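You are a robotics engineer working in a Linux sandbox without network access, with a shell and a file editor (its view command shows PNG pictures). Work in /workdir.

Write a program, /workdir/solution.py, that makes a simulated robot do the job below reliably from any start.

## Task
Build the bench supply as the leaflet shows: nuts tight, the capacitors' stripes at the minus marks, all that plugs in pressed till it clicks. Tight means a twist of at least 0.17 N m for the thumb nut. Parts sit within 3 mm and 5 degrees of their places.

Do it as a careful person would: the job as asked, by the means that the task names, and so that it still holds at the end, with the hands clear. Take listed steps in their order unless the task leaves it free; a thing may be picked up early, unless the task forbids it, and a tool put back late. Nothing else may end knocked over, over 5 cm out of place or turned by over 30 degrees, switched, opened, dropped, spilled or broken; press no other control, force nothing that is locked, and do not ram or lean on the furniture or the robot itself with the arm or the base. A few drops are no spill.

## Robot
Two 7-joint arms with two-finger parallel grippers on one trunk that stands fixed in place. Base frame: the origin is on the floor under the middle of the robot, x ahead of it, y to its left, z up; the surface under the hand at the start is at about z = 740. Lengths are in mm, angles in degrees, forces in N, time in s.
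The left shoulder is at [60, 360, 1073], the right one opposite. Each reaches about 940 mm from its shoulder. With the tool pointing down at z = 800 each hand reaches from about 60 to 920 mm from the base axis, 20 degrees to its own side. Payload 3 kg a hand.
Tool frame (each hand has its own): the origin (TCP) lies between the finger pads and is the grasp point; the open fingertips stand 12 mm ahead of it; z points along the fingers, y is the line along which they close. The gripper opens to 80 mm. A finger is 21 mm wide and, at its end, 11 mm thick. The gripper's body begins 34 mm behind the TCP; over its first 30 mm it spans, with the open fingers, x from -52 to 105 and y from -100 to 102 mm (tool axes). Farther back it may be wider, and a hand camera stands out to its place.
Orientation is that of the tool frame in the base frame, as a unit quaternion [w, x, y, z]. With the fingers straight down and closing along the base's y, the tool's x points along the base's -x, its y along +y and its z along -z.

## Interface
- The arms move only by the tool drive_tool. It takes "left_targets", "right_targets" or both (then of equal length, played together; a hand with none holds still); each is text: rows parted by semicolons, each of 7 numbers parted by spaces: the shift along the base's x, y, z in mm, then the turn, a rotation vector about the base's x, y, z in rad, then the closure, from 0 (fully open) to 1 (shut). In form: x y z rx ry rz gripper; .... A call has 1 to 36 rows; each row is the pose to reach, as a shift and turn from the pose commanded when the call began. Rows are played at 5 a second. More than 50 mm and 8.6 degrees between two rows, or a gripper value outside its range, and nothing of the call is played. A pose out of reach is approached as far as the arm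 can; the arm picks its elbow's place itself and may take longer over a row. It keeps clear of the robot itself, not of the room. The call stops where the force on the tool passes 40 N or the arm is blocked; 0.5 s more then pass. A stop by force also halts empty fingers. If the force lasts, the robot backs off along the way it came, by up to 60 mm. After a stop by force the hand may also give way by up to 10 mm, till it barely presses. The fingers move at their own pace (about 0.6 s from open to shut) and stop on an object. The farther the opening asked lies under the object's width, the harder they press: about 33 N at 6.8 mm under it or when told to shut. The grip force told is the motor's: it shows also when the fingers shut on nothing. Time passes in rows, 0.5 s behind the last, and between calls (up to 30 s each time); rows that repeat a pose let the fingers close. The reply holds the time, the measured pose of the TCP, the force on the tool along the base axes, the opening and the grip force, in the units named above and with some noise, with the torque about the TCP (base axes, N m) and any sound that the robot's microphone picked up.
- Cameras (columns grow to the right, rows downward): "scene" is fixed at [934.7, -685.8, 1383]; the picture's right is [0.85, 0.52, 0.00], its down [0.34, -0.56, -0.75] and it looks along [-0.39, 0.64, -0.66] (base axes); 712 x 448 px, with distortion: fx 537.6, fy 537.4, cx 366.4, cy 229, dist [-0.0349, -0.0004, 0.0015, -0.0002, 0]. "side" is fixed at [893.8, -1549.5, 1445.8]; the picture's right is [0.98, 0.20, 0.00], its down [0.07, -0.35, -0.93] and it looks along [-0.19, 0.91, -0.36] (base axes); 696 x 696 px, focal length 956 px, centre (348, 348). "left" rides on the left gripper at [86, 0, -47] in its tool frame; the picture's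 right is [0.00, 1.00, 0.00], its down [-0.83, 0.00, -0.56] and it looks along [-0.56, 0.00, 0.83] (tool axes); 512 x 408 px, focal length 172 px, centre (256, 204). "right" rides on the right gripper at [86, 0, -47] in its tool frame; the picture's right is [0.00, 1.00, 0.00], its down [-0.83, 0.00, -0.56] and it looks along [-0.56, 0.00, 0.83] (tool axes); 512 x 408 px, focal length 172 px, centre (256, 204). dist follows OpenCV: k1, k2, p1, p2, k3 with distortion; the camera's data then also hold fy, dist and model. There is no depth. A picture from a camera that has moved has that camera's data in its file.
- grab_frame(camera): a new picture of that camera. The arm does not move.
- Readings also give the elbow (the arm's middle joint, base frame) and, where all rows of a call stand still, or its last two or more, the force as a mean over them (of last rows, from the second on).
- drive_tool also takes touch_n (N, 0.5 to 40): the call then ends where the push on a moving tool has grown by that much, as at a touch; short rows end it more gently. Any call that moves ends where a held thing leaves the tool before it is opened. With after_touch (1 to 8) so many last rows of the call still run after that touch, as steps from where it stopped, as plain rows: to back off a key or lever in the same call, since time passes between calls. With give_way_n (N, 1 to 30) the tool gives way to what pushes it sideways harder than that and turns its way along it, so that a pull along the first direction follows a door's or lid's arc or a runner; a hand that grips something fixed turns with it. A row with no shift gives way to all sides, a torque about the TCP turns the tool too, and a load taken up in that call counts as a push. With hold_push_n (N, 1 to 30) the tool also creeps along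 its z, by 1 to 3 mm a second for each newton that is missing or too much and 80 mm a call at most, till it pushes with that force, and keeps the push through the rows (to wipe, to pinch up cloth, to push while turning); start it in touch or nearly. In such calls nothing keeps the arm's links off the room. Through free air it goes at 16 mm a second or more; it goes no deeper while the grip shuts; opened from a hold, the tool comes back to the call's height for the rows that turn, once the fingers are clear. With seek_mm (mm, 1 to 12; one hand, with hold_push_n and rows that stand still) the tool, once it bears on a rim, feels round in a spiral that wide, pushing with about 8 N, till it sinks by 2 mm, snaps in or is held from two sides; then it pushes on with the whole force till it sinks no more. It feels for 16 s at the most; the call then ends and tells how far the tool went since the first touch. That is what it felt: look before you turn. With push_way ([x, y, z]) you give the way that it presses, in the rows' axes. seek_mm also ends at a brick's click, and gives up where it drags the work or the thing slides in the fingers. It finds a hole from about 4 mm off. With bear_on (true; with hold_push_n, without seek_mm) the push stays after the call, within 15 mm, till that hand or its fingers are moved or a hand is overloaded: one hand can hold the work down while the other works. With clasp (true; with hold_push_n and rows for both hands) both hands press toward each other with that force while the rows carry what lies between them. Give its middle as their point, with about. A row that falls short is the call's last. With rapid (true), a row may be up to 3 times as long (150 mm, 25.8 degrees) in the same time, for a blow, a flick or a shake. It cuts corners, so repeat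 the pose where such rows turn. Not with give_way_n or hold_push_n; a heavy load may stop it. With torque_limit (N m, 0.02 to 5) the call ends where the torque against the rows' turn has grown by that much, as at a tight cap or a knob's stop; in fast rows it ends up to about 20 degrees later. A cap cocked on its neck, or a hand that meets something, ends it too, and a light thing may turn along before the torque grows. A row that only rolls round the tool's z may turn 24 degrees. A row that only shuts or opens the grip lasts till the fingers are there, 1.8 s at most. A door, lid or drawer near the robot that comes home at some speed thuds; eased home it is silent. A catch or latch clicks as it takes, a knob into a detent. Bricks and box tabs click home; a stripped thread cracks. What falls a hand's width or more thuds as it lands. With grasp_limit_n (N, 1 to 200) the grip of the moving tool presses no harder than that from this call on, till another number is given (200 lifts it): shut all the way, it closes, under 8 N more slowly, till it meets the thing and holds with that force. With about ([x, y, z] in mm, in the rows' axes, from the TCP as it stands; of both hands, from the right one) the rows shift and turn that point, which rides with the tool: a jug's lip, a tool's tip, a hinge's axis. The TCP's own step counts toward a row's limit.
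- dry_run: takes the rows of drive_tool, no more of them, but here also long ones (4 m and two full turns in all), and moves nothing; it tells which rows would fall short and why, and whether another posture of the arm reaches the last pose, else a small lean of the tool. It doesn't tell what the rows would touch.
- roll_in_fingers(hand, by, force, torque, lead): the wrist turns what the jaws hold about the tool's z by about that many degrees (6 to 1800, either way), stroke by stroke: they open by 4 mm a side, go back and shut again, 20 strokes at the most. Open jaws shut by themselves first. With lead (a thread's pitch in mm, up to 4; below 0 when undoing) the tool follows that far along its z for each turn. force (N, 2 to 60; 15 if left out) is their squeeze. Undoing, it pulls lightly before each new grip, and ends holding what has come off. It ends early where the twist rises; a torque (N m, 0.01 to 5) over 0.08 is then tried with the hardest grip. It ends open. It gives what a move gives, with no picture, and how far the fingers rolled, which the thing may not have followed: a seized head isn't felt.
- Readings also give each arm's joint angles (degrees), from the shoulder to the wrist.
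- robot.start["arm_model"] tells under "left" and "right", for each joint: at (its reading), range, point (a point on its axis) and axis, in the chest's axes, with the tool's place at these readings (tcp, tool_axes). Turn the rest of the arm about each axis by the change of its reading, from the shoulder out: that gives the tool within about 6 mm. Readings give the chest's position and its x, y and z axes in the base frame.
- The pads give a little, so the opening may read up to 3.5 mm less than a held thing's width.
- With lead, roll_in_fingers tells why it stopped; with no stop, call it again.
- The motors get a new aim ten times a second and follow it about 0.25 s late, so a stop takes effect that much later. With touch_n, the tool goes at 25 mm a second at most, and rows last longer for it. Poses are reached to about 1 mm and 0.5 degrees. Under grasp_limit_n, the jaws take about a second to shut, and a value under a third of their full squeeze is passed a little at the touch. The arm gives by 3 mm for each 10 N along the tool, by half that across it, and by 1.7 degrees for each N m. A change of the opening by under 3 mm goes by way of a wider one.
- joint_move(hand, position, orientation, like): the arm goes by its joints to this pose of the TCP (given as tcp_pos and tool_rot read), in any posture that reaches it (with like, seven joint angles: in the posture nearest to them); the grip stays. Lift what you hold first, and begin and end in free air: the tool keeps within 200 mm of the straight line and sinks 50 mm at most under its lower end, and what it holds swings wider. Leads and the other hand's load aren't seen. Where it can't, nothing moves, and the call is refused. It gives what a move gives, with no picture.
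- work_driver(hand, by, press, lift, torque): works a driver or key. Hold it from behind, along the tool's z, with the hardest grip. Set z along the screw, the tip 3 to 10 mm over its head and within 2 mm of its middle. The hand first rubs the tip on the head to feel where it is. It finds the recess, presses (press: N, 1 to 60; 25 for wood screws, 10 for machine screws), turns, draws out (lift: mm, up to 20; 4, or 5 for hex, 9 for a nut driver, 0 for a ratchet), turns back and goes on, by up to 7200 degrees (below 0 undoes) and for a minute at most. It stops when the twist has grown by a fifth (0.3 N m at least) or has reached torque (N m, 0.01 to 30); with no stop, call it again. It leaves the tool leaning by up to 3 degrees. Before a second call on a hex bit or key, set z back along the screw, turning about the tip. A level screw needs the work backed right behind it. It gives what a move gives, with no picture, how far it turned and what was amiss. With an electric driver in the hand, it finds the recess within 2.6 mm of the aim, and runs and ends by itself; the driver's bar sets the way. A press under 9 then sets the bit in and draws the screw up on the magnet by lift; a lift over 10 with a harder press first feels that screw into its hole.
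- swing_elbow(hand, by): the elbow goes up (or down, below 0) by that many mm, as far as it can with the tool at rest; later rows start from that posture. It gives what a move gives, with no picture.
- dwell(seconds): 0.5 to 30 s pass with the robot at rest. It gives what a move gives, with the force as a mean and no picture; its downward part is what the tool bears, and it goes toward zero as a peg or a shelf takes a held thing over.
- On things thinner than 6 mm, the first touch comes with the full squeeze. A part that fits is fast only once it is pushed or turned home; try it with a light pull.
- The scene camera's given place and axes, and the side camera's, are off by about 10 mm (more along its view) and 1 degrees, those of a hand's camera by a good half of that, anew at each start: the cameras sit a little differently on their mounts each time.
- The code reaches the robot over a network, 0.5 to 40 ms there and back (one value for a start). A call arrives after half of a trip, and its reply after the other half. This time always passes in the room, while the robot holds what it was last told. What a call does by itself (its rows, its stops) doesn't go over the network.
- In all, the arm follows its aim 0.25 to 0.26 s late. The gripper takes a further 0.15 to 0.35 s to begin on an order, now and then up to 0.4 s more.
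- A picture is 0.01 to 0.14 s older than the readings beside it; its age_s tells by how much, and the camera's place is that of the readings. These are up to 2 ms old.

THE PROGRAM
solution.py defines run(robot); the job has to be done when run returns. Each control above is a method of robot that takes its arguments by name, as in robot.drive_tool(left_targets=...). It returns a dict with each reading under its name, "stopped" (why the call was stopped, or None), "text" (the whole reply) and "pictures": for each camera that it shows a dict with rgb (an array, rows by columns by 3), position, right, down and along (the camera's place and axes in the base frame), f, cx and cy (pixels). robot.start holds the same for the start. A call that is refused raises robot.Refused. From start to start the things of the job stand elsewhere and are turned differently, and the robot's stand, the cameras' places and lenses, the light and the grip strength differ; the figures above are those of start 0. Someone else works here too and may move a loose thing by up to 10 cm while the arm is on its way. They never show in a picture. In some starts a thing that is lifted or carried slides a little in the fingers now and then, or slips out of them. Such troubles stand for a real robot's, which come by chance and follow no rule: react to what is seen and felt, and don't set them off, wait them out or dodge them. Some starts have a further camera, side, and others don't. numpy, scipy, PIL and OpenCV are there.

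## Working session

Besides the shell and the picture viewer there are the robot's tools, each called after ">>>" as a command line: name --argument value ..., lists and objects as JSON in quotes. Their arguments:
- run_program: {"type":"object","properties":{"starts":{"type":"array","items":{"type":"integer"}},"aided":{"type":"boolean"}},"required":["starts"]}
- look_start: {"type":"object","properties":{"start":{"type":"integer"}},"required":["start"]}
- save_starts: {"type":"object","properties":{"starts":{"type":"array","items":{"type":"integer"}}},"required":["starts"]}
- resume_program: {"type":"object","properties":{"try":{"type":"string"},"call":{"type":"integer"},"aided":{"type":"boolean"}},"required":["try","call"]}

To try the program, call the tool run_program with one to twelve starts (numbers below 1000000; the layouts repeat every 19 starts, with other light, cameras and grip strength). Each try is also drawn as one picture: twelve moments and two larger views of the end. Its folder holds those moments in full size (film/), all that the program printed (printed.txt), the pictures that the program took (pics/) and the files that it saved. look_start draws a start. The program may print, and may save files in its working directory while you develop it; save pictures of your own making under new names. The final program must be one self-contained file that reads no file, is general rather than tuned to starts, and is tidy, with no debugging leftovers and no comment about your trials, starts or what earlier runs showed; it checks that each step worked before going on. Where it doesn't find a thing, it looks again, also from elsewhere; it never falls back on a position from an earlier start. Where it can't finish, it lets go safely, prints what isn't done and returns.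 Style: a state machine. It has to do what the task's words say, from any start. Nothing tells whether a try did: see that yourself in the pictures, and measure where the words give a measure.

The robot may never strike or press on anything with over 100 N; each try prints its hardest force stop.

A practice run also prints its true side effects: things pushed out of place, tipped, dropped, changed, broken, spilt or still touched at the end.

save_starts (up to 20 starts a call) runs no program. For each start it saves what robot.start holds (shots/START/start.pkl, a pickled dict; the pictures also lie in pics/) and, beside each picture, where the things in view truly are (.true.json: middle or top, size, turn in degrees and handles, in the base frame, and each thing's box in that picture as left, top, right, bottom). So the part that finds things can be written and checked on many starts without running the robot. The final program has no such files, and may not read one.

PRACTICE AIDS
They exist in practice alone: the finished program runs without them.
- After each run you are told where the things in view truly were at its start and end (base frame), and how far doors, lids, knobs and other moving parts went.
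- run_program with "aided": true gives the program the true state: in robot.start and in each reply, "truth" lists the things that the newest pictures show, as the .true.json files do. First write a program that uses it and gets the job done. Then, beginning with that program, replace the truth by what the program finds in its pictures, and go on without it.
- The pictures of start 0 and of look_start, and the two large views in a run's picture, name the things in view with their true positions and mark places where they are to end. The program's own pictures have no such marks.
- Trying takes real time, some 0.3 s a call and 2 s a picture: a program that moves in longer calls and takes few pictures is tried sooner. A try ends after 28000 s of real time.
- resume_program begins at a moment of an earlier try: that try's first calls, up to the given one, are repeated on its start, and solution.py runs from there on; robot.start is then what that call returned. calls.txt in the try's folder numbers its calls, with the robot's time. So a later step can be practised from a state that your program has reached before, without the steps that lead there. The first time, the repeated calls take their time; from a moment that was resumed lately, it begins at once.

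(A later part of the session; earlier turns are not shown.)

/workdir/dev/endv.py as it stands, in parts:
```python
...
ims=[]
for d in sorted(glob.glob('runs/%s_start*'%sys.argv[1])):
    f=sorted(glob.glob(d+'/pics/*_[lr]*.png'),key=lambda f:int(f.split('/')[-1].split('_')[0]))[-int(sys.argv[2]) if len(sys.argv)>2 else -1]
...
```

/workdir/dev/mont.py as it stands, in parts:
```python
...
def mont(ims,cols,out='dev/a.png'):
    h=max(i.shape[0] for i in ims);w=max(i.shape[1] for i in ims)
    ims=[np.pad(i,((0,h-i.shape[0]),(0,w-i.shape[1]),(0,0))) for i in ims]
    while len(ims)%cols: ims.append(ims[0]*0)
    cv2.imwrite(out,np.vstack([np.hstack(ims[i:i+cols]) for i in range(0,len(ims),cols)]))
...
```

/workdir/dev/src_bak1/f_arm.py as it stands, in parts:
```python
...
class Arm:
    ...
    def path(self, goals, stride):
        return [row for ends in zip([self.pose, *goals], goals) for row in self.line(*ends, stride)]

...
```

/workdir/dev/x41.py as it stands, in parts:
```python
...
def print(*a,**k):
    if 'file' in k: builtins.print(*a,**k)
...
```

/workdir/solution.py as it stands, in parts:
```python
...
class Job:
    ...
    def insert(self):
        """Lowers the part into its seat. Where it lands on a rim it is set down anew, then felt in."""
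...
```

View /workdir/dev/a.png

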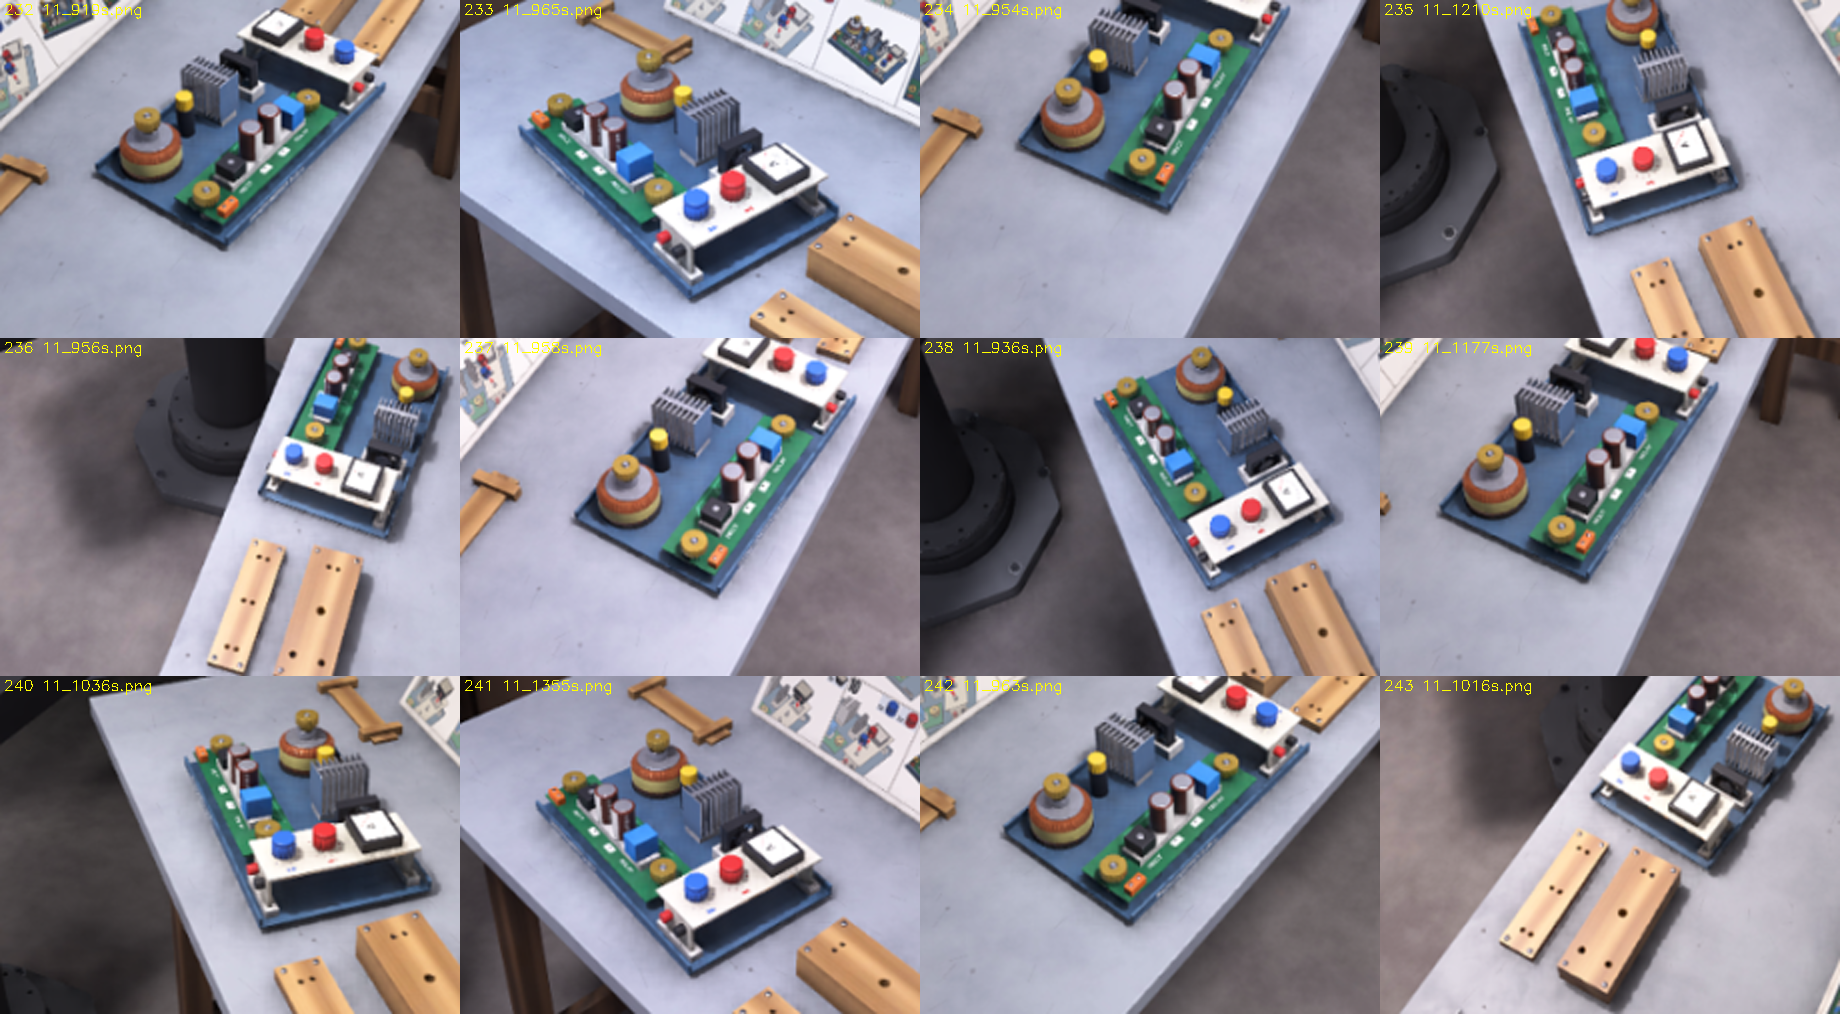

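View /workdir/dev/b.png

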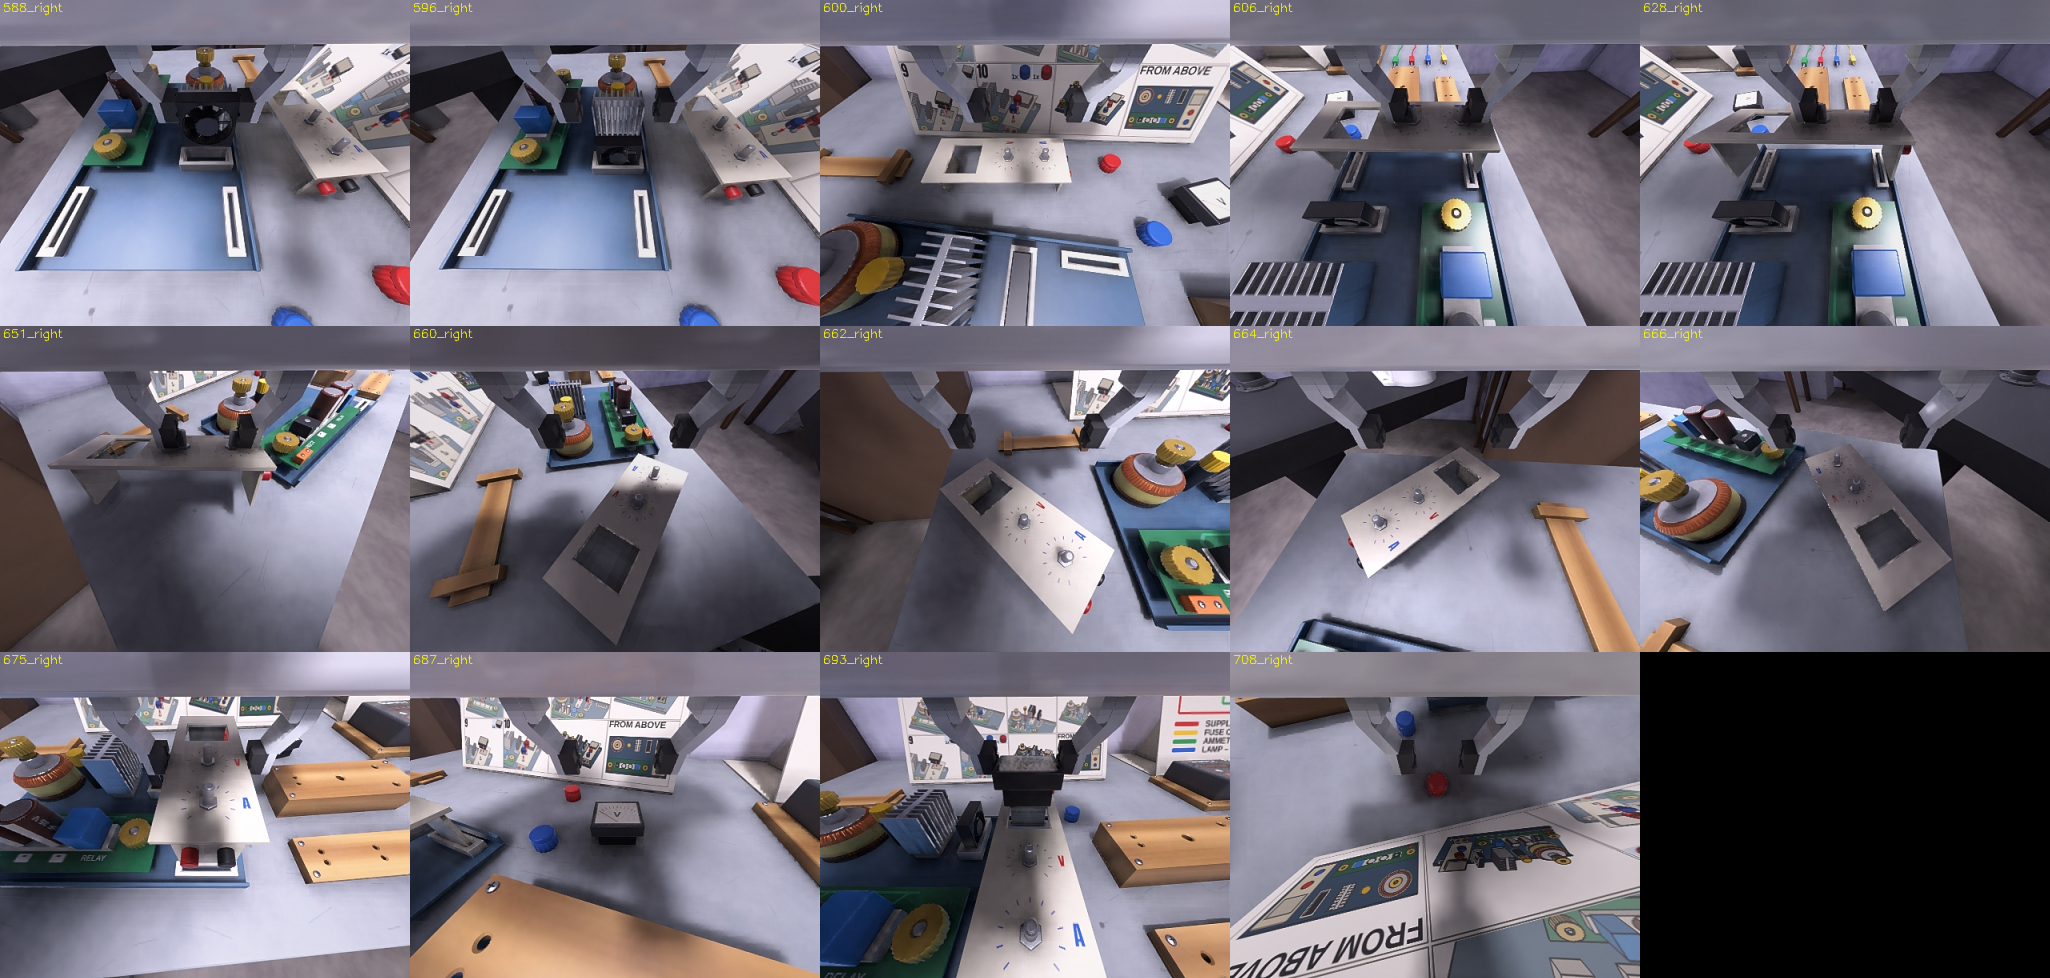

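View /workdir/runs/038_start234/film/11_954s.png

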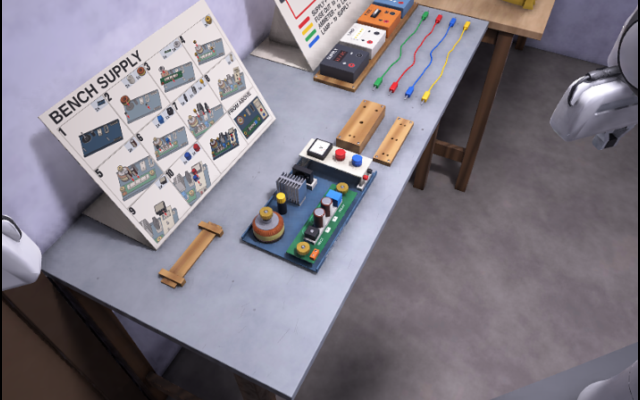

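>>> run_program --starts '[244,245,246,247,248,249,250,251,252,253,254,255]'

```text
start 244: the program ran to its end; ended at 1094 s after 598 calls; force stops 0; side effects: none; picture: runs/039_start244/film.png
truly, at the start (base frame, mm): supply chassis middle [595.0, -74.0, 774.0], turned -44.0 degrees; ring transformer middle [357.0, 98.0, 755.0], turned -31.0 degrees; clamp disc middle [422.0, 17.0, 746.0], turned -40.0 degrees; board spacer middle [443.0, 70.0, 747.0], turned -47.0 degrees; board spacer middle [502.0, 167.0, 747.0], turned -31.0 degrees; regulator board middle [576.0, 187.0, 757.0], turned -45.0 degrees; cooling fan middle [888.0, -169.0, 760.0], turned -13.0 degrees; thumb nut middle [408.0, 149.0, 748.0], turned -26.0 degrees; thumb nut middle [541.0, 116.0, 748.0], turned -28.0 degrees; thumb nut middle [493.0, 65.0, 748.0], turned -33.0 degrees; smoothing capacitor middle [732.0, -286.0, 765.0], turned -45.0 degrees; smoothing capacitor middle [770.0, -325.0, 765.0], turned -45.0 degrees; square rectifier middle [694.0, -248.0, 755.0], turned -45.0 degrees; cube relay middle [750.0, -192.0, 780.0], turned -45.0 degrees; fuse carrier middle [786.0, -228.0, 765.0], turned -45.0 degrees; heat sink middle [824.0, -265.0, 791.0], turned -45.0 degrees
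truly, at the end (base frame, mm): supply chassis middle [593.0, -74.0, 774.0], turned -45.0 degrees; ring transformer middle [557.0, 24.0, 765.0], turned -32.0 degrees; clamp disc middle [556.0, 25.0, 786.0], turned -40.0 degrees; board spacer middle [480.0, -23.0, 756.0], turned -28.0 degrees; board spacer middle [593.0, -135.0, 756.0], turned -31.0 degrees; regulator board middle [537.0, -79.0, 768.0], turned -45.0 degrees; cooling fan middle [656.0, -73.0, 769.0], turned -45.0 degrees; thumb nut middle [556.0, 24.0, 800.0], turned -45.0 degrees; thumb nut middle [594.0, -135.0, 773.0], turned -45.0 degrees; thumb nut middle [480.0, -23.0, 773.0], turned -55.0 degrees; smoothing capacitor middle [526.0, -68.0, 787.0], turned -45.0 degrees; smoothing capacitor middle [546.0, -89.0, 787.0], turned -45.0 degrees; square rectifier middle [505.0, -47.0, 777.0], turned -45.0 degrees; cube relay middle [568.0, -110.0, 781.0], turned -45.0 degrees; fuse carrier middle [595.0, -12.0, 776.0], turned -45.0 degrees; heat sink middle [623.0, -40.0, 776.0], turned -44.0 degrees
carry: the part has slipped out of the fingers
pick: the meter is no longer where it was

start 245: the program ran to its end; ended at 987 s after 555 calls; force stops 0; side effects: none; picture: runs/039_start245/film.png
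truly, at the start (base frame, mm): supply chassis middle [586.0, -77.0, 774.0], turned -46.0 degrees; ring transformer middle [350.0, 97.0, 755.0], turned -41.0 degrees; clamp disc middle [413.0, 32.0, 746.0], turned -53.0 degrees; board spacer middle [437.0, 195.0, 747.0], turned -36.0 degrees; board spacer middle [463.0, 172.0, 747.0], turned -50.0 degrees; regulator board middle [576.0, 187.0, 757.0], turned -45.0 degrees; cooling fan middle [940.0, -211.0, 760.0], turned -48.0 degrees; thumb nut middle [408.0, 164.0, 748.0], turned -13.0 degrees; thumb nut middle [443.0, 136.0, 748.0], turned -41.0 degrees; thumb nut middle [484.0, 79.0, 748.0], turned -48.0 degrees; smoothing capacitor middle [732.0, -286.0, 765.0], turned -45.0 degrees; smoothing capacitor middle [770.0, -325.0, 765.0], turned -45.0 degrees; square rectifier middle [694.0, -248.0, 755.0], turned -45.0 degrees; cube relay middle [750.0, -192.0, 780.0], turned -45.0 degrees; fuse carrier middle [786.0, -228.0, 765.0], turned -45.0 degrees; heat sink middle [824.0, -265.0, 791.0], turned -45.0 degrees
truly, at the end (base frame, mm): supply chassis middle [585.0, -78.0, 774.0], turned -46.0 degrees; ring transformer middle [551.0, 21.0, 765.0], turned -41.0 degrees; clamp disc middle [550.0, 22.0, 786.0], turned -53.0 degrees; board spacer middle [583.0, -139.0, 756.0], turned -35.0 degrees; board spacer middle [473.0, -23.0, 756.0], turned -71.0 degrees; regulator board middle [528.0, -81.0, 768.0], turned -47.0 degrees; cooling fan middle [647.0, -77.0, 769.0], turned -47.0 degrees; thumb nut middle [551.0, 21.0, 800.0], turned -23.0 degrees; thumb nut middle [583.0, -139.0, 773.0], turned -60.0 degrees; thumb nut middle [473.0, -23.0, 773.0], turned -70.0 degrees; smoothing capacitor middle [519.0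, -70.0, 787.0], turned -47.0 degrees; smoothing capacitor middle [539.0, -91.0, 787.0], turned -47.0 degrees; square rectifier middle [497.0, -48.0, 777.0], turned -46.0 degrees; cube relay middle [559.0, -112.0, 781.0], turned -47.0 degrees; fuse carrier middle [588.0, -16.0, 776.0], turned -47.0 degrees; heat sink middle [615.0, -45.0, 776.0], turned -47.0 degrees

start 246: the program ran to its end; ended at 1034 s after 579 calls; force stops 0; side effects: none; picture: runs/039_start246/film.png
truly, at the start (base frame, mm): supply chassis middle [601.0, -49.0, 774.0], turned -47.0 degrees; ring transformer middle [353.0, 69.0, 755.0], turned -49.0 degrees; clamp disc middle [422.0, 35.0, 746.0], turned -40.0 degrees; board spacer middle [473.0, 188.0, 747.0], turned -58.0 degrees; board spacer middle [450.0, 155.0, 747.0], turned -61.0 degrees; regulator board middle [576.0, 187.0, 757.0], turned -45.0 degrees; cooling fan middle [918.0, -134.0, 760.0], turned -38.0 degrees; thumb nut middle [391.0, 162.0, 748.0], turned -39.0 degrees; thumb nut middle [409.0, 103.0, 748.0], turned -35.0 degrees; thumb nut middle [492.0, 95.0, 748.0], turned -24.0 degrees; smoothing capacitor middle [732.0, -286.0, 765.0], turned -45.0 degrees; smoothing capacitor middle [770.0, -325.0, 765.0], turned -45.0 degrees; square rectifier middle [694.0, -248.0, 755.0], turned -45.0 degrees; cube relay middle [750.0, -192.0, 780.0], turned -45.0 degrees; fuse carrier middle [786.0, -228.0, 765.0], turned -45.0 degrees; heat sink middle [824.0, -265.0, 791.0], turned -45.0 degrees
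truly, at the end (base frame, mm): supply chassis middle [600.0, -50.0, 774.0], turned -47.0 degrees; ring transformer middle [567.0, 49.0, 765.0], turned -50.0 degrees; clamp disc middle [566.0, 49.0, 786.0], turned -34.0 degrees; board spacer middle [598.0, -111.0, 756.0], turned -57.0 degrees; board spacer middle [488.0, 6.0, 756.0], turned -60.0 degrees; regulator board middle [544.0, -54.0, 768.0], turned -47.0 degrees; cooling fan middle [661.0, -51.0, 769.0], turned -47.0 degrees; thumb nut middle [567.0, 49.0, 800.0], turned -58.0 degrees; thumb nut middle [598.0, -111.0, 773.0], turned -52.0 degrees; thumb nut middle [488.0, 5.0, 773.0], turned -40.0 degrees; smoothing capacitor middle [534.0, -42.0, 787.0], turned -47.0 degrees; smoothing capacitor middle [553.0, -63.0, 787.0], turned -47.0 degrees; square rectifier middle [513.0, -21.0, 777.0], turned -47.0 degrees; cube relay middle [574.0, -85.0, 781.0], turned -47.0 degrees; fuse carrier middle [604.0, 11.0, 776.0], turned -47.0 degrees; heat sink middle [630.0, -17.0, 776.0], turned -47.0 degrees
pick: the panel is no longer where it was

start 247: the program ran to its end; ended at 1009 s after 560 calls; force stops 0; side effects: none; picture: runs/039_start247/film.png
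truly, at the start (base frame, mm): supply chassis middle [610.0, -46.0, 774.0], turned -40.0 degrees; ring transformer middle [381.0, 87.0, 755.0], turned -45.0 degrees; clamp disc middle [424.0, 28.0, 746.0], turned -45.0 degrees; board spacer middle [454.0, 171.0, 747.0], turned -76.0 degrees; board spacer middle [534.0, 127.0, 747.0], turned -34.0 degrees; regulator board middle [576.0, 187.0, 757.0], turned -45.0 degrees; cooling fan middle [872.0, -286.0, 760.0], turned -34.0 degrees; thumb nut middle [405.0, 182.0, 748.0], turned -55.0 degrees; thumb nut middle [431.0, 132.0, 748.0], turned -25.0 degrees; thumb nut middle [492.0, 86.0, 748.0], turned -31.0 degrees; smoothing capacitor middle [732.0, -286.0, 765.0], turned -45.0 degrees; smoothing capacitor middle [770.0, -325.0, 765.0], turned -45.0 degrees; square rectifier middle [694.0, -248.0, 755.0], turned -45.0 degrees; cube relay middle [750.0, -192.0, 780.0], turned -45.0 degrees; fuse carrier middle [786.0, -228.0, 765.0], turned -45.0 degrees; heat sink middle [824.0, -265.0, 791.0], turned -45.0 degrees
truly, at the end (base frame, mm): supply chassis middle [609.0, -47.0, 774.0], turned -40.0 degrees; ring transformer middle [564.0, 47.0, 765.0], turned -25.0 degrees; clamp disc middle [564.0, 48.0, 786.0], turned -36.0 degrees; board spacer middle [615.0, -107.0, 756.0], turned -77.0 degrees; board spacer middle [492.0, -6.0, 756.0], turned -34.0 degrees; regulator board middle [553.0, -57.0, 768.0], turned -40.0 degrees; cooling fan middle [671.0, -40.0, 769.0], turned -40.0 degrees; thumb nut middle [564.0, 47.0, 800.0], turned -82.0 degrees; thumb nut middle [491.0, -6.0, 773.0], turned -32.0 degrees; thumb nut middle [615.0, -108.0, 773.0], turned -51.0 degrees; smoothing capacitor middle [542.0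, -47.0, 787.0], turned -40.0 degrees; smoothing capacitor middle [564.0, -66.0, 787.0], turned -40.0 degrees; square rectifier middle [519.0, -28.0, 777.0], turned -40.0 degrees; cube relay middle [587.0, -85.0, 781.0], turned -40.0 degrees; fuse carrier middle [605.0, 14.0, 776.0], turned -80.0 degrees; heat sink middle [635.0, -10.0, 776.0], turned -39.0 degrees
pick: the clamp disc is no longer where it was

start 248: the program ran to its end; ended at 1152 s after 621 calls; force stops 0; side effects: none; picture: runs/039_start248/film.png
truly, at the start (base frame, mm): supply chassis middle [598.0, -62.0, 774.0], turned -41.0 degrees; ring transformer middle [364.0, 108.0, 755.0], turned -37.0 degrees; clamp disc middle [427.0, 25.0, 746.0], turned -43.0 degrees; board spacer middle [538.0, 110.0, 747.0], turned -71.0 degrees; board spacer middle [482.0, 188.0, 747.0], turned -8.0 degrees; regulator board middle [576.0, 187.0, 757.0], turned -45.0 degrees; cooling fan middle [901.0, -216.0, 760.0], turned -39.0 degrees; thumb nut middle [408.0, 182.0, 748.0], turned -34.0 degrees; thumb nut middle [443.0, 91.0, 748.0], turned -37.0 degrees; thumb nut middle [488.0, 68.0, 748.0], turned -52.0 degrees; smoothing capacitor middle [732.0, -286.0, 765.0], turned -45.0 degrees; smoothing capacitor middle [770.0, -325.0, 765.0], turned -45.0 degrees; square rectifier middle [694.0, -248.0, 755.0], turned -45.0 degrees; cube relay middle [750.0, -192.0, 780.0], turned -45.0 degrees; fuse carrier middle [786.0, -228.0, 765.0], turned -45.0 degrees; heat sink middle [824.0, -265.0, 791.0], turned -45.0 degrees
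truly, at the end (base frame, mm): supply chassis middle [596.0, -62.0, 774.0], turned -42.0 degrees; ring transformer middle [554.0, 34.0, 765.0], turned -37.0 degrees; clamp disc middle [554.0, 35.0, 786.0], turned -46.0 degrees; board spacer middle [480.0, -15.0, 756.0], turned -96.0 degrees; board spacer middle [600.0, -122.0, 756.0], turned -9.0 degrees; regulator board middle [539.0, -69.0, 768.0], turned -42.0 degrees; cooling fan middle [658.0, -56.0, 769.0], turned -41.0 degrees; thumb nut middle [555.0, 34.0, 800.0], turned -55.0 degrees; thumb nut middle [480.0, -16.0, 773.0], turned -54.0 degrees; thumb nut middle [600.0, -122.0, 773.0], turned -82.0 degrees; smoothing capacitor middle [528.0, -59.0, 787.0], turned -42.0 degrees; smoothing capacitor middle [550.0, -78.0, 787.0], turned -42.0 degrees; square rectifier middle [506.0, -39.0, 777.0], turned -41.0 degrees; cube relay middle [573.0, -98.0, 781.0], turned -42.0 degrees; fuse carrier middle [595.0, 0.0, 776.0], turned -81.0 degrees; heat sink middle [624.0, -26.0, 776.0], turned -41.0 degrees
carry: the part has slipped out of the fingers
pick: the blue knob is no longer where it was

start 249: the program ran to its end; ended at 1106 s after 612 calls; force stops 0; side effects: none; picture: runs/039_start249/film.png
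truly, at the start (base frame, mm): supply chassis middle [589.0, -92.0, 774.0], turned -43.0 degrees; ring transformer middle [366.0, 71.0, 755.0], turned -51.0 degrees; clamp disc middle [421.0, 15.0, 746.0], turned -34.0 degrees; board spacer middle [452.0, 90.0, 747.0], turned -33.0 degrees; board spacer middle [424.0, 117.0, 747.0], turned -49.0 degrees; regulator board middle [576.0, 187.0, 757.0], turned -45.0 degrees; cooling fan middle [885.0, -283.0, 760.0], turned -53.0 degrees; thumb nut middle [410.0, 156.0, 748.0], turned -58.0 degrees; thumb nut middle [461.0, 138.0, 748.0], turned -58.0 degrees; thumb nut middle [563.0, 102.0, 748.0], turned -51.0 degrees; smoothing capacitor middle [732.0, -286.0, 765.0], turned -45.0 degrees; smoothing capacitor middle [770.0, -325.0, 765.0], turned -45.0 degrees; square rectifier middle [694.0, -248.0, 755.0], turned -45.0 degrees; cube relay middle [750.0, -192.0, 780.0], turned -45.0 degrees; fuse carrier middle [786.0, -228.0, 765.0], turned -45.0 degrees; heat sink middle [824.0, -265.0, 791.0], turned -45.0 degrees
truly, at the end (base frame, mm): supply chassis middle [590.0, -92.0, 774.0], turned -43.0 degrees; ring transformer middle [551.0, 5.0, 765.0], turned -52.0 degrees; clamp disc middle [551.0, 5.0, 786.0], turned -35.0 degrees; board spacer middle [475.0, -44.0, 756.0], turned -29.0 degrees; board spacer middle [591.0, -154.0, 756.0], turned -49.0 degrees; regulator board middle [533.0, -98.0, 768.0], turned -43.0 degrees; cooling fan middle [652.0, -89.0, 769.0], turned -43.0 degrees; thumb nut middle [551.0, 5.0, 800.0], turned -75.0 degrees; thumb nut middle [591.0, -153.0, 773.0], turned -76.0 degrees; thumb nut middle [475.0, -43.0, 773.0], turned -74.0 degrees; smoothing capacitor middle [522.0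, -88.0, 787.0], turned -43.0 degrees; smoothing capacitor middle [544.0, -108.0, 787.0], turned -43.0 degrees; square rectifier middle [501.0, -68.0, 777.0], turned -43.0 degrees; cube relay middle [565.0, -129.0, 781.0], turned -43.0 degrees; fuse carrier middle [590.0, -30.0, 776.0], turned -55.0 degrees; heat sink middle [618.0, -57.0, 776.0], turned -43.0 degrees
carry: the part has slipped out of the fingers

start 250: the program ran to its end; ended at 1013 s after 571 calls; force stops 0; side effects: none; picture: runs/039_start250/film.png
truly, at the start (base frame, mm): supply chassis middle [579.0, -76.0, 774.0], turned -41.0 degrees; ring transformer middle [364.0, 109.0, 755.0], turned -41.0 degrees; clamp disc middle [391.0, 23.0, 746.0], turned -54.0 degrees; board spacer middle [463.0, 215.0, 747.0], turned -27.0 degrees; board spacer middle [524.0, 148.0, 747.0], turned -60.0 degrees; regulator board middle [576.0, 187.0, 757.0], turned -45.0 degrees; cooling fan middle [806.0, -100.0, 760.0], turned -44.0 degrees; thumb nut middle [408.0, 184.0, 748.0], turned -41.0 degrees; thumb nut middle [457.0, 122.0, 748.0], turned -65.0 degrees; thumb nut middle [451.0, 67.0, 748.0], turned -43.0 degrees; smoothing capacitor middle [732.0, -286.0, 765.0], turned -45.0 degrees; smoothing capacitor middle [770.0, -325.0, 765.0], turned -45.0 degrees; square rectifier middle [694.0, -248.0, 755.0], turned -45.0 degrees; cube relay middle [750.0, -192.0, 780.0], turned -45.0 degrees; fuse carrier middle [786.0, -228.0, 765.0], turned -45.0 degrees; heat sink middle [824.0, -265.0, 791.0], turned -45.0 degrees
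truly, at the end (base frame, mm): supply chassis middle [578.0, -75.0, 774.0], turned -42.0 degrees; ring transformer middle [536.0, 21.0, 765.0], turned -41.0 degrees; clamp disc middle [536.0, 21.0, 786.0], turned -54.0 degrees; board spacer middle [582.0, -136.0, 756.0], turned -28.0 degrees; board spacer middle [463.0, -30.0, 756.0], turned -59.0 degrees; regulator board middle [521.0, -83.0, 768.0], turned -41.0 degrees; cooling fan middle [640.0, -70.0, 769.0], turned -41.0 degrees; thumb nut middle [536.0, 21.0, 800.0], turned -64.0 degrees; thumb nut middle [582.0, -136.0, 773.0], turned -80.0 degrees; thumb nut middle [462.0, -30.0, 773.0], turned -70.0 degrees; smoothing capacitor middle [511.0, -73.0, 787.0], turned -41.0 degrees; smoothing capacitor middle [532.0, -92.0, 787.0], turned -41.0 degrees; square rectifier middle [488.0, -53.0, 777.0], turned -42.0 degrees; cube relay middle [555.0, -112.0, 781.0], turned -41.0 degrees; fuse carrier middle [577.0, -13.0, 776.0], turned -12.0 degrees; heat sink middle [606.0, -39.0, 776.0], turned -42.0 degrees

start 251: the program ran to its end; ended at 1131 s after 615 calls; force stops 0; side effects: none; picture: runs/039_start251/film.png
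truly, at the start (base frame, mm): supply chassis middle [606.0, -76.0, 774.0], turned -55.0 degrees; ring transformer middle [369.0, 85.0, 755.0], turned -48.0 degrees; clamp disc middle [415.0, 2.0, 746.0], turned -34.0 degrees; board spacer middle [471.0, 193.0, 747.0], turned -27.0 degrees; board spacer middle [518.0, 141.0, 747.0], turned -20.0 degrees; regulator board middle [576.0, 187.0, 757.0], turned -45.0 degrees; cooling fan middle [816.0, -121.0, 760.0], turned -41.0 degrees; thumb nut middle [458.0, 48.0, 748.0], turned -37.0 degrees; thumb nut middle [442.0, 125.0, 748.0], turned -71.0 degrees; thumb nut middle [491.0, 86.0, 748.0], turned -45.0 degrees; smoothing capacitor middle [732.0, -286.0, 765.0], turned -45.0 degrees; smoothing capacitor middle [770.0, -325.0, 765.0], turned -45.0 degrees; square rectifier middle [694.0, -248.0, 755.0], turned -45.0 degrees; cube relay middle [750.0, -192.0, 780.0], turned -45.0 degrees; fuse carrier middle [786.0, -228.0, 765.0], turned -45.0 degrees; heat sink middle [824.0, -265.0, 791.0], turned -45.0 degrees
truly, at the end (base frame, mm): supply chassis middle [604.0, -75.0, 774.0], turned -56.0 degrees; ring transformer middle [587.0, 29.0, 765.0], turned -49.0 degrees; clamp disc middle [586.0, 28.0, 786.0], turned -40.0 degrees; board spacer middle [593.0, -134.0, 756.0], turned -28.0 degrees; board spacer middle [503.0, -2.0, 756.0], turned -20.0 degrees; regulator board middle [548.0, -69.0, 768.0], turned -56.0 degrees; cooling fan middle [664.0, -85.0, 769.0], turned -56.0 degrees; thumb nut middle [502.0, -2.0, 773.0], turned -46.0 degrees; thumb nut middle [587.0, 28.0, 800.0], turned -87.0 degrees; thumb nut middle [592.0, -135.0, 773.0], turned -59.0 degrees; smoothing capacitor middle [540.0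, -56.0, 787.0], turned -56.0 degrees; smoothing capacitor middle [556.0, -80.0, 787.0], turned -56.0 degrees; square rectifier middle [523.0, -32.0, 777.0], turned -56.0 degrees; cube relay middle [573.0, -105.0, 781.0], turned -56.0 degrees; fuse carrier middle [617.0, -15.0, 776.0], turned -55.0 degrees; heat sink middle [639.0, -47.0, 776.0], turned -55.0 degrees
carry: the part has slipped out of the fingers
carry: the panel has turned in the fingers
insert: the part has slipped out of the fingers

start 252: the program ran to its end; ended at 977 s after 548 calls; force stops 0; side effects: none; picture: runs/039_start252/film.png
truly, at the start (base frame, mm): supply chassis middle [612.0, -66.0, 774.0], turned -56.0 degrees; ring transformer middle [357.0, 89.0, 755.0], turned -49.0 degrees; clamp disc middle [414.0, 22.0, 746.0], turned -41.0 degrees; board spacer middle [484.0, 204.0, 747.0], turned -6.0 degrees; board spacer middle [497.0, 131.0, 747.0], turned -34.0 degrees; regulator board middle [576.0, 187.0, 757.0], turned -45.0 degrees; cooling fan middle [897.0, -212.0, 760.0], turned -23.0 degrees; thumb nut middle [417.0, 149.0, 748.0], turned -45.0 degrees; thumb nut middle [528.0, 107.0, 748.0], turned -59.0 degrees; thumb nut middle [458.0, 92.0, 748.0], turned -32.0 degrees; smoothing capacitor middle [732.0, -286.0, 765.0], turned -45.0 degrees; smoothing capacitor middle [770.0, -325.0, 765.0], turned -45.0 degrees; square rectifier middle [694.0, -248.0, 755.0], turned -45.0 degrees; cube relay middle [750.0, -192.0, 780.0], turned -45.0 degrees; fuse carrier middle [786.0, -228.0, 765.0], turned -45.0 degrees; heat sink middle [824.0, -265.0, 791.0], turned -45.0 degrees
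truly, at the end (base frame, mm): supply chassis middle [613.0, -66.0, 774.0], turned -56.0 degrees; ring transformer middle [596.0, 37.0, 765.0], turned -48.0 degrees; clamp disc middle [596.0, 37.0, 786.0], turned -41.0 degrees; board spacer middle [601.0, -126.0, 756.0], turned -6.0 degrees; board spacer middle [512.0, 6.0, 756.0], turned -14.0 degrees; regulator board middle [557.0, -60.0, 768.0], turned -55.0 degrees; cooling fan middle [674.0, -77.0, 769.0], turned -56.0 degrees; thumb nut middle [596.0, 37.0, 800.0], turned -64.0 degrees; thumb nut middle [512.0, 6.0, 773.0], turned -76.0 degrees; thumb nut middle [602.0, -126.0, 773.0], turned -50.0 degrees; smoothing capacitor middle [549.0, -48.0, 787.0], turned -55.0 degrees; smoothing capacitor middle [565.0, -72.0, 787.0], turned -55.0 degrees; square rectifier middle [532.0, -23.0, 777.0], turned -56.0 degrees; cube relay middle [582.0, -96.0, 781.0], turned -55.0 degrees; fuse carrier middle [627.0, -6.0, 776.0], turned -56.0 degrees; heat sink middle [649.0, -39.0, 776.0], turned -56.0 degrees

start 253: the program ran to its end; ended at 989 s after 547 calls; force stops 0; side effects: none; picture: runs/039_start253/film.png
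truly, at the start (base frame, mm): supply chassis middle [610.0, -56.0, 774.0], turned -46.0 degrees; ring transformer middle [361.0, 83.0, 755.0], turned -49.0 degrees; clamp disc middle [427.0, 46.0, 746.0], turned -45.0 degrees; board spacer middle [526.0, 108.0, 747.0], turned -77.0 degrees; board spacer middle [467.0, 151.0, 747.0], turned -71.0 degrees; regulator board middle [576.0, 187.0, 757.0], turned -45.0 degrees; cooling fan middle [866.0, -321.0, 760.0], turned -53.0 degrees; thumb nut middle [442.0, 217.0, 748.0], turned -51.0 degrees; thumb nut middle [420.0, 119.0, 748.0], turned -58.0 degrees; thumb nut middle [480.0, 85.0, 748.0], turned -21.0 degrees; smoothing capacitor middle [732.0, -286.0, 765.0], turned -45.0 degrees; smoothing capacitor middle [770.0, -325.0, 765.0], turned -45.0 degrees; square rectifier middle [694.0, -248.0, 755.0], turned -45.0 degrees; cube relay middle [750.0, -192.0, 780.0], turned -45.0 degrees; fuse carrier middle [786.0, -228.0, 765.0], turned -45.0 degrees; heat sink middle [824.0, -265.0, 791.0], turned -45.0 degrees
truly, at the end (base frame, mm): supply chassis middle [609.0, -56.0, 774.0], turned -46.0 degrees; ring transformer middle [575.0, 43.0, 765.0], turned -51.0 degrees; clamp disc middle [574.0, 42.0, 786.0], turned -45.0 degrees; board spacer middle [496.0, -1.0, 756.0], turned -76.0 degrees; board spacer middle [609.0, -116.0, 756.0], turned -70.0 degrees; regulator board middle [553.0, -59.0, 768.0], turned -46.0 degrees; cooling fan middle [670.0, -55.0, 769.0], turned -46.0 degrees; thumb nut middle [574.0, 43.0, 800.0], turned -70.0 degrees; thumb nut middle [608.0, -116.0, 773.0], turned -127.0 degrees; thumb nut middle [496.0, -2.0, 773.0], turned -37.0 degrees; smoothing capacitor middle [543.0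, -48.0, 787.0], turned -46.0 degrees; smoothing capacitor middle [563.0, -69.0, 787.0], turned -46.0 degrees; square rectifier middle [521.0, -27.0, 777.0], turned -46.0 degrees; cube relay middle [584.0, -90.0, 781.0], turned -46.0 degrees; fuse carrier middle [612.0, 6.0, 776.0], turned -46.0 degrees; heat sink middle [639.0, -22.0, 776.0], turned -46.0 degrees
pick: the thumb nut is no longer where it was

start 254: the program ran to its end; ended at 994 s after 561 calls; force stops 0; side effects: none; picture: runs/039_start254/film.png
truly, at the start (base frame, mm): supply chassis middle [580.0, -76.0, 774.0], turned -48.0 degrees; ring transformer middle [352.0, 93.0, 755.0], turned -53.0 degrees; clamp disc middle [436.0, 49.0, 746.0], turned -39.0 degrees; board spacer middle [457.0, 230.0, 747.0], turned -37.0 degrees; board spacer middle [474.0, 164.0, 747.0], turned -15.0 degrees; regulator board middle [576.0, 187.0, 757.0], turned -45.0 degrees; cooling fan middle [909.0, -125.0, 760.0], turned -30.0 degrees; thumb nut middle [411.0, 142.0, 748.0], turned -45.0 degrees; thumb nut middle [555.0, 119.0, 748.0], turned -35.0 degrees; thumb nut middle [480.0, 103.0, 748.0], turned -62.0 degrees; smoothing capacitor middle [732.0, -286.0, 765.0], turned -45.0 degrees; smoothing capacitor middle [770.0, -325.0, 765.0], turned -45.0 degrees; square rectifier middle [694.0, -248.0, 755.0], turned -45.0 degrees; cube relay middle [750.0, -192.0, 780.0], turned -45.0 degrees; fuse carrier middle [786.0, -228.0, 765.0], turned -45.0 degrees; heat sink middle [824.0, -265.0, 791.0], turned -45.0 degrees
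truly, at the end (base frame, mm): supply chassis middle [578.0, -77.0, 774.0], turned -48.0 degrees; ring transformer middle [547.0, 24.0, 765.0], turned -53.0 degrees; clamp disc middle [546.0, 23.0, 786.0], turned -39.0 degrees; board spacer middle [575.0, -137.0, 756.0], turned -36.0 degrees; board spacer middle [468.0, -18.0, 756.0], turned 4.0 degrees; regulator board middle [522.0, -78.0, 768.0], turned -48.0 degrees; cooling fan middle [641.0, -79.0, 769.0], turned -48.0 degrees; thumb nut middle [547.0, 23.0, 800.0], turned -74.0 degrees; thumb nut middle [575.0, -137.0, 773.0], turned -54.0 degrees; thumb nut middle [467.0, -19.0, 773.0], turned -81.0 degrees; smoothing capacitor middle [512.0, -67.0, 787.0], turned -48.0 degrees; smoothing capacitor middle [532.0, -88.0, 787.0], turned -48.0 degrees; square rectifier middle [492.0, -45.0, 777.0], turned -48.0 degrees; cube relay middle [552.0, -110.0, 781.0], turned -48.0 degrees; fuse carrier middle [583.0, -15.0, 776.0], turned -48.0 degrees; heat sink middle [609.0, -44.0, 776.0], turned -48.0 degrees

start 255: the program ran to its end; ended at 1591 s after 846 calls; force stops 0; side effects: none; picture: runs/039_start255/film.png
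truly, at the start (base frame, mm): supply chassis middle [591.0, -61.0, 774.0], turned -50.0 degrees; ring transformer middle [368.0, 101.0, 755.0], turned -47.0 degrees; clamp disc middle [410.0, 26.0, 746.0], turned -49.0 degrees; board spacer middle [531.0, 125.0, 747.0], turned -72.0 degrees; board spacer middle [465.0, 178.0, 747.0], turned -22.0 degrees; regulator board middle [576.0, 187.0, 757.0], turned -45.0 degrees; cooling fan middle [931.0, -197.0, 760.0], turned -27.0 degrees; thumb nut middle [390.0, 169.0, 748.0], turned -36.0 degrees; thumb nut middle [426.0, 141.0, 748.0], turned -47.0 degrees; thumb nut middle [462.0, 97.0, 748.0], turned -53.0 degrees; smoothing capacitor middle [732.0, -286.0, 765.0], turned -45.0 degrees; smoothing capacitor middle [770.0, -325.0, 765.0], turned -45.0 degrees; square rectifier middle [694.0, -248.0, 755.0], turned -45.0 degrees; cube relay middle [750.0, -192.0, 780.0], turned -45.0 degrees; fuse carrier middle [786.0, -228.0, 765.0], turned -45.0 degrees; heat sink middle [824.0, -265.0, 791.0], turned -45.0 degrees
truly, at the end (base frame, mm): supply chassis middle [591.0, -61.0, 774.0], turned -50.0 degrees; ring transformer middle [563.0, 40.0, 765.0], turned -88.0 degrees; clamp disc middle [563.0, 40.0, 786.0], turned -49.0 degrees; board spacer middle [484.0, 1.0, 756.0], turned -72.0 degrees; board spacer middle [585.0, -122.0, 756.0], turned -22.0 degrees; regulator board middle [533.0, -60.0, 768.0], turned -50.0 degrees; cooling fan middle [653.0, -65.0, 769.0], turned -50.0 degrees; thumb nut middle [564.0, 40.0, 800.0], turned -61.0 degrees; thumb nut middle [585.0, -122.0, 773.0], turned -71.0 degrees; thumb nut middle [483.0, 1.0, 773.0], turned -78.0 degrees; smoothing capacitor middle [524.0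, -48.0, 787.0], turned -50.0 degrees; smoothing capacitor middle [543.0, -70.0, 787.0], turned -50.0 degrees; square rectifier middle [505.0, -25.0, 777.0], turned -50.0 degrees; cube relay middle [562.0, -93.0, 781.0], turned -50.0 degrees; fuse carrier middle [598.0, 0.0, 776.0], turned -50.0 degrees; heat sink middle [623.0, -30.0, 776.0], turned -50.0 degrees
choose: there is no way to take the fan
pick: the fingers did not get the blue knob
drag: the blue knob could not be taken as it lay
drag: the blue knob could not be taken as it lay
drag: the blue knob could not be taken as it lay
drag: the blue knob could not be taken as it lay
drag: the blue knob could not be taken as it lay
drag: the blue knob could not be taken as it lay
drag: the blue knob could not be taken as it lay
drag: the blue knob could not be taken as it lay
drag: the blue knob could not be taken as it lay
drag: the blue knob could not be taken as it lay
drag: the blue knob could not be taken as it lay
drag: the blue knob could not be taken as it lay
drag: the blue knob could not be taken as it lay
drag: the blue knob could not be taken as it lay
drag: the blue knob could not be taken as it lay
drag: the blue knob could not be taken as it lay
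drag: the blue knob could not be taken as it lay
drag: the blue knob could not be taken as it lay
drag: the blue knob could not be taken as it lay
drag: the blue knob could not be taken as it lay
not done: step 10, the blue knob
```

```bash
cd /workdir; cp solution.py dev/solution_039.py; cat > /tmp/t4.py <<'E'
import sys,glob,cv2,numpy as np
sys.path.insert(0,'dev');from mont import mont
ims=[]
for d in sorted(glob.glob('runs/%s_start*'%sys.argv[1])):
    f=sorted(glob.glob(d+'/film/*.png'))[11]
    im=cv2.imread(f);h,w=im.shape[:2]
    im=im[int(.3*h):int(.84*h),int(.26*w):int(.72*w)];im=cv2.resize(im,(480,352),interpolation=cv2.INTER_CUBIC);cv2.putText(im,d[-3:],(3,14),0,.5,(0,255,255),1);ims.append(im)
mont(ims,4,'/workdir/dev/a.png')
E
python3 /tmp/t4.py 039; cat > /tmp/t5.py <<'E'
import sys,glob,cv2,numpy as np
sys.path.insert(0,'dev');from mont import mont
fs=sorted(glob.glob('runs/039_start255/pics/*_[lr]*.png'),key=lambda f:int(f.split('/')[-1].split('_')[0]))
print([f.split('/')[-1][:-10] for f in fs[-110:]])
ims=[]
for f in fs[-92:-77]:
    im=cv2.imread(f)[::-1,::-1].copy();cv2.putText(im,f.split('/')[-1][:-4],(3,14),0,.5,(0,255,255),1);ims.append(cv2.resize(im,None,fx=.8,fy=.8,interpolation=cv2.INTER_AREA))
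mont(ims,5,'/workdir/dev/b.png')
E
python3 /tmp/t5.py; ls runs/039_start255 | head; ls runs/039_start255/pics | tail -4
```

```text
['680', '682', '684', '686', '688', '690', '693', '695', '697', '699', '701', '703', '705', '707', '709', '711', '713', '715', '717', '719', '721', '723', '726', '728', '730', '732', '734', '736', '738', '740', '742', '744', '746', '748', '750', '752', '754', '756', '758', '761', '763', '765', '767', '769', '771', '773', '775', '777', '779', '781', '783', '785', '787', '789', '791', '793', '795', '798', '800', '802', '804', '806', '808', '810', '812', '814', '816', '818', '820', '822', '824', '826', '828', '830', '832', '835', '837', '839', '841', '843', '845', '847', '849', '851', '853', '855', '857', '859', '861', '863', '865', '867', '869', '871', '873', '876', '878', '880', '882', '884', '886', '888', '890', '892', '894', '896', '898', '900', '902', '904']
calls.txt
film
film.png
pics
printed.txt
solution.py
902_right.json
902_right.png
904_right.json
904_right.png
```

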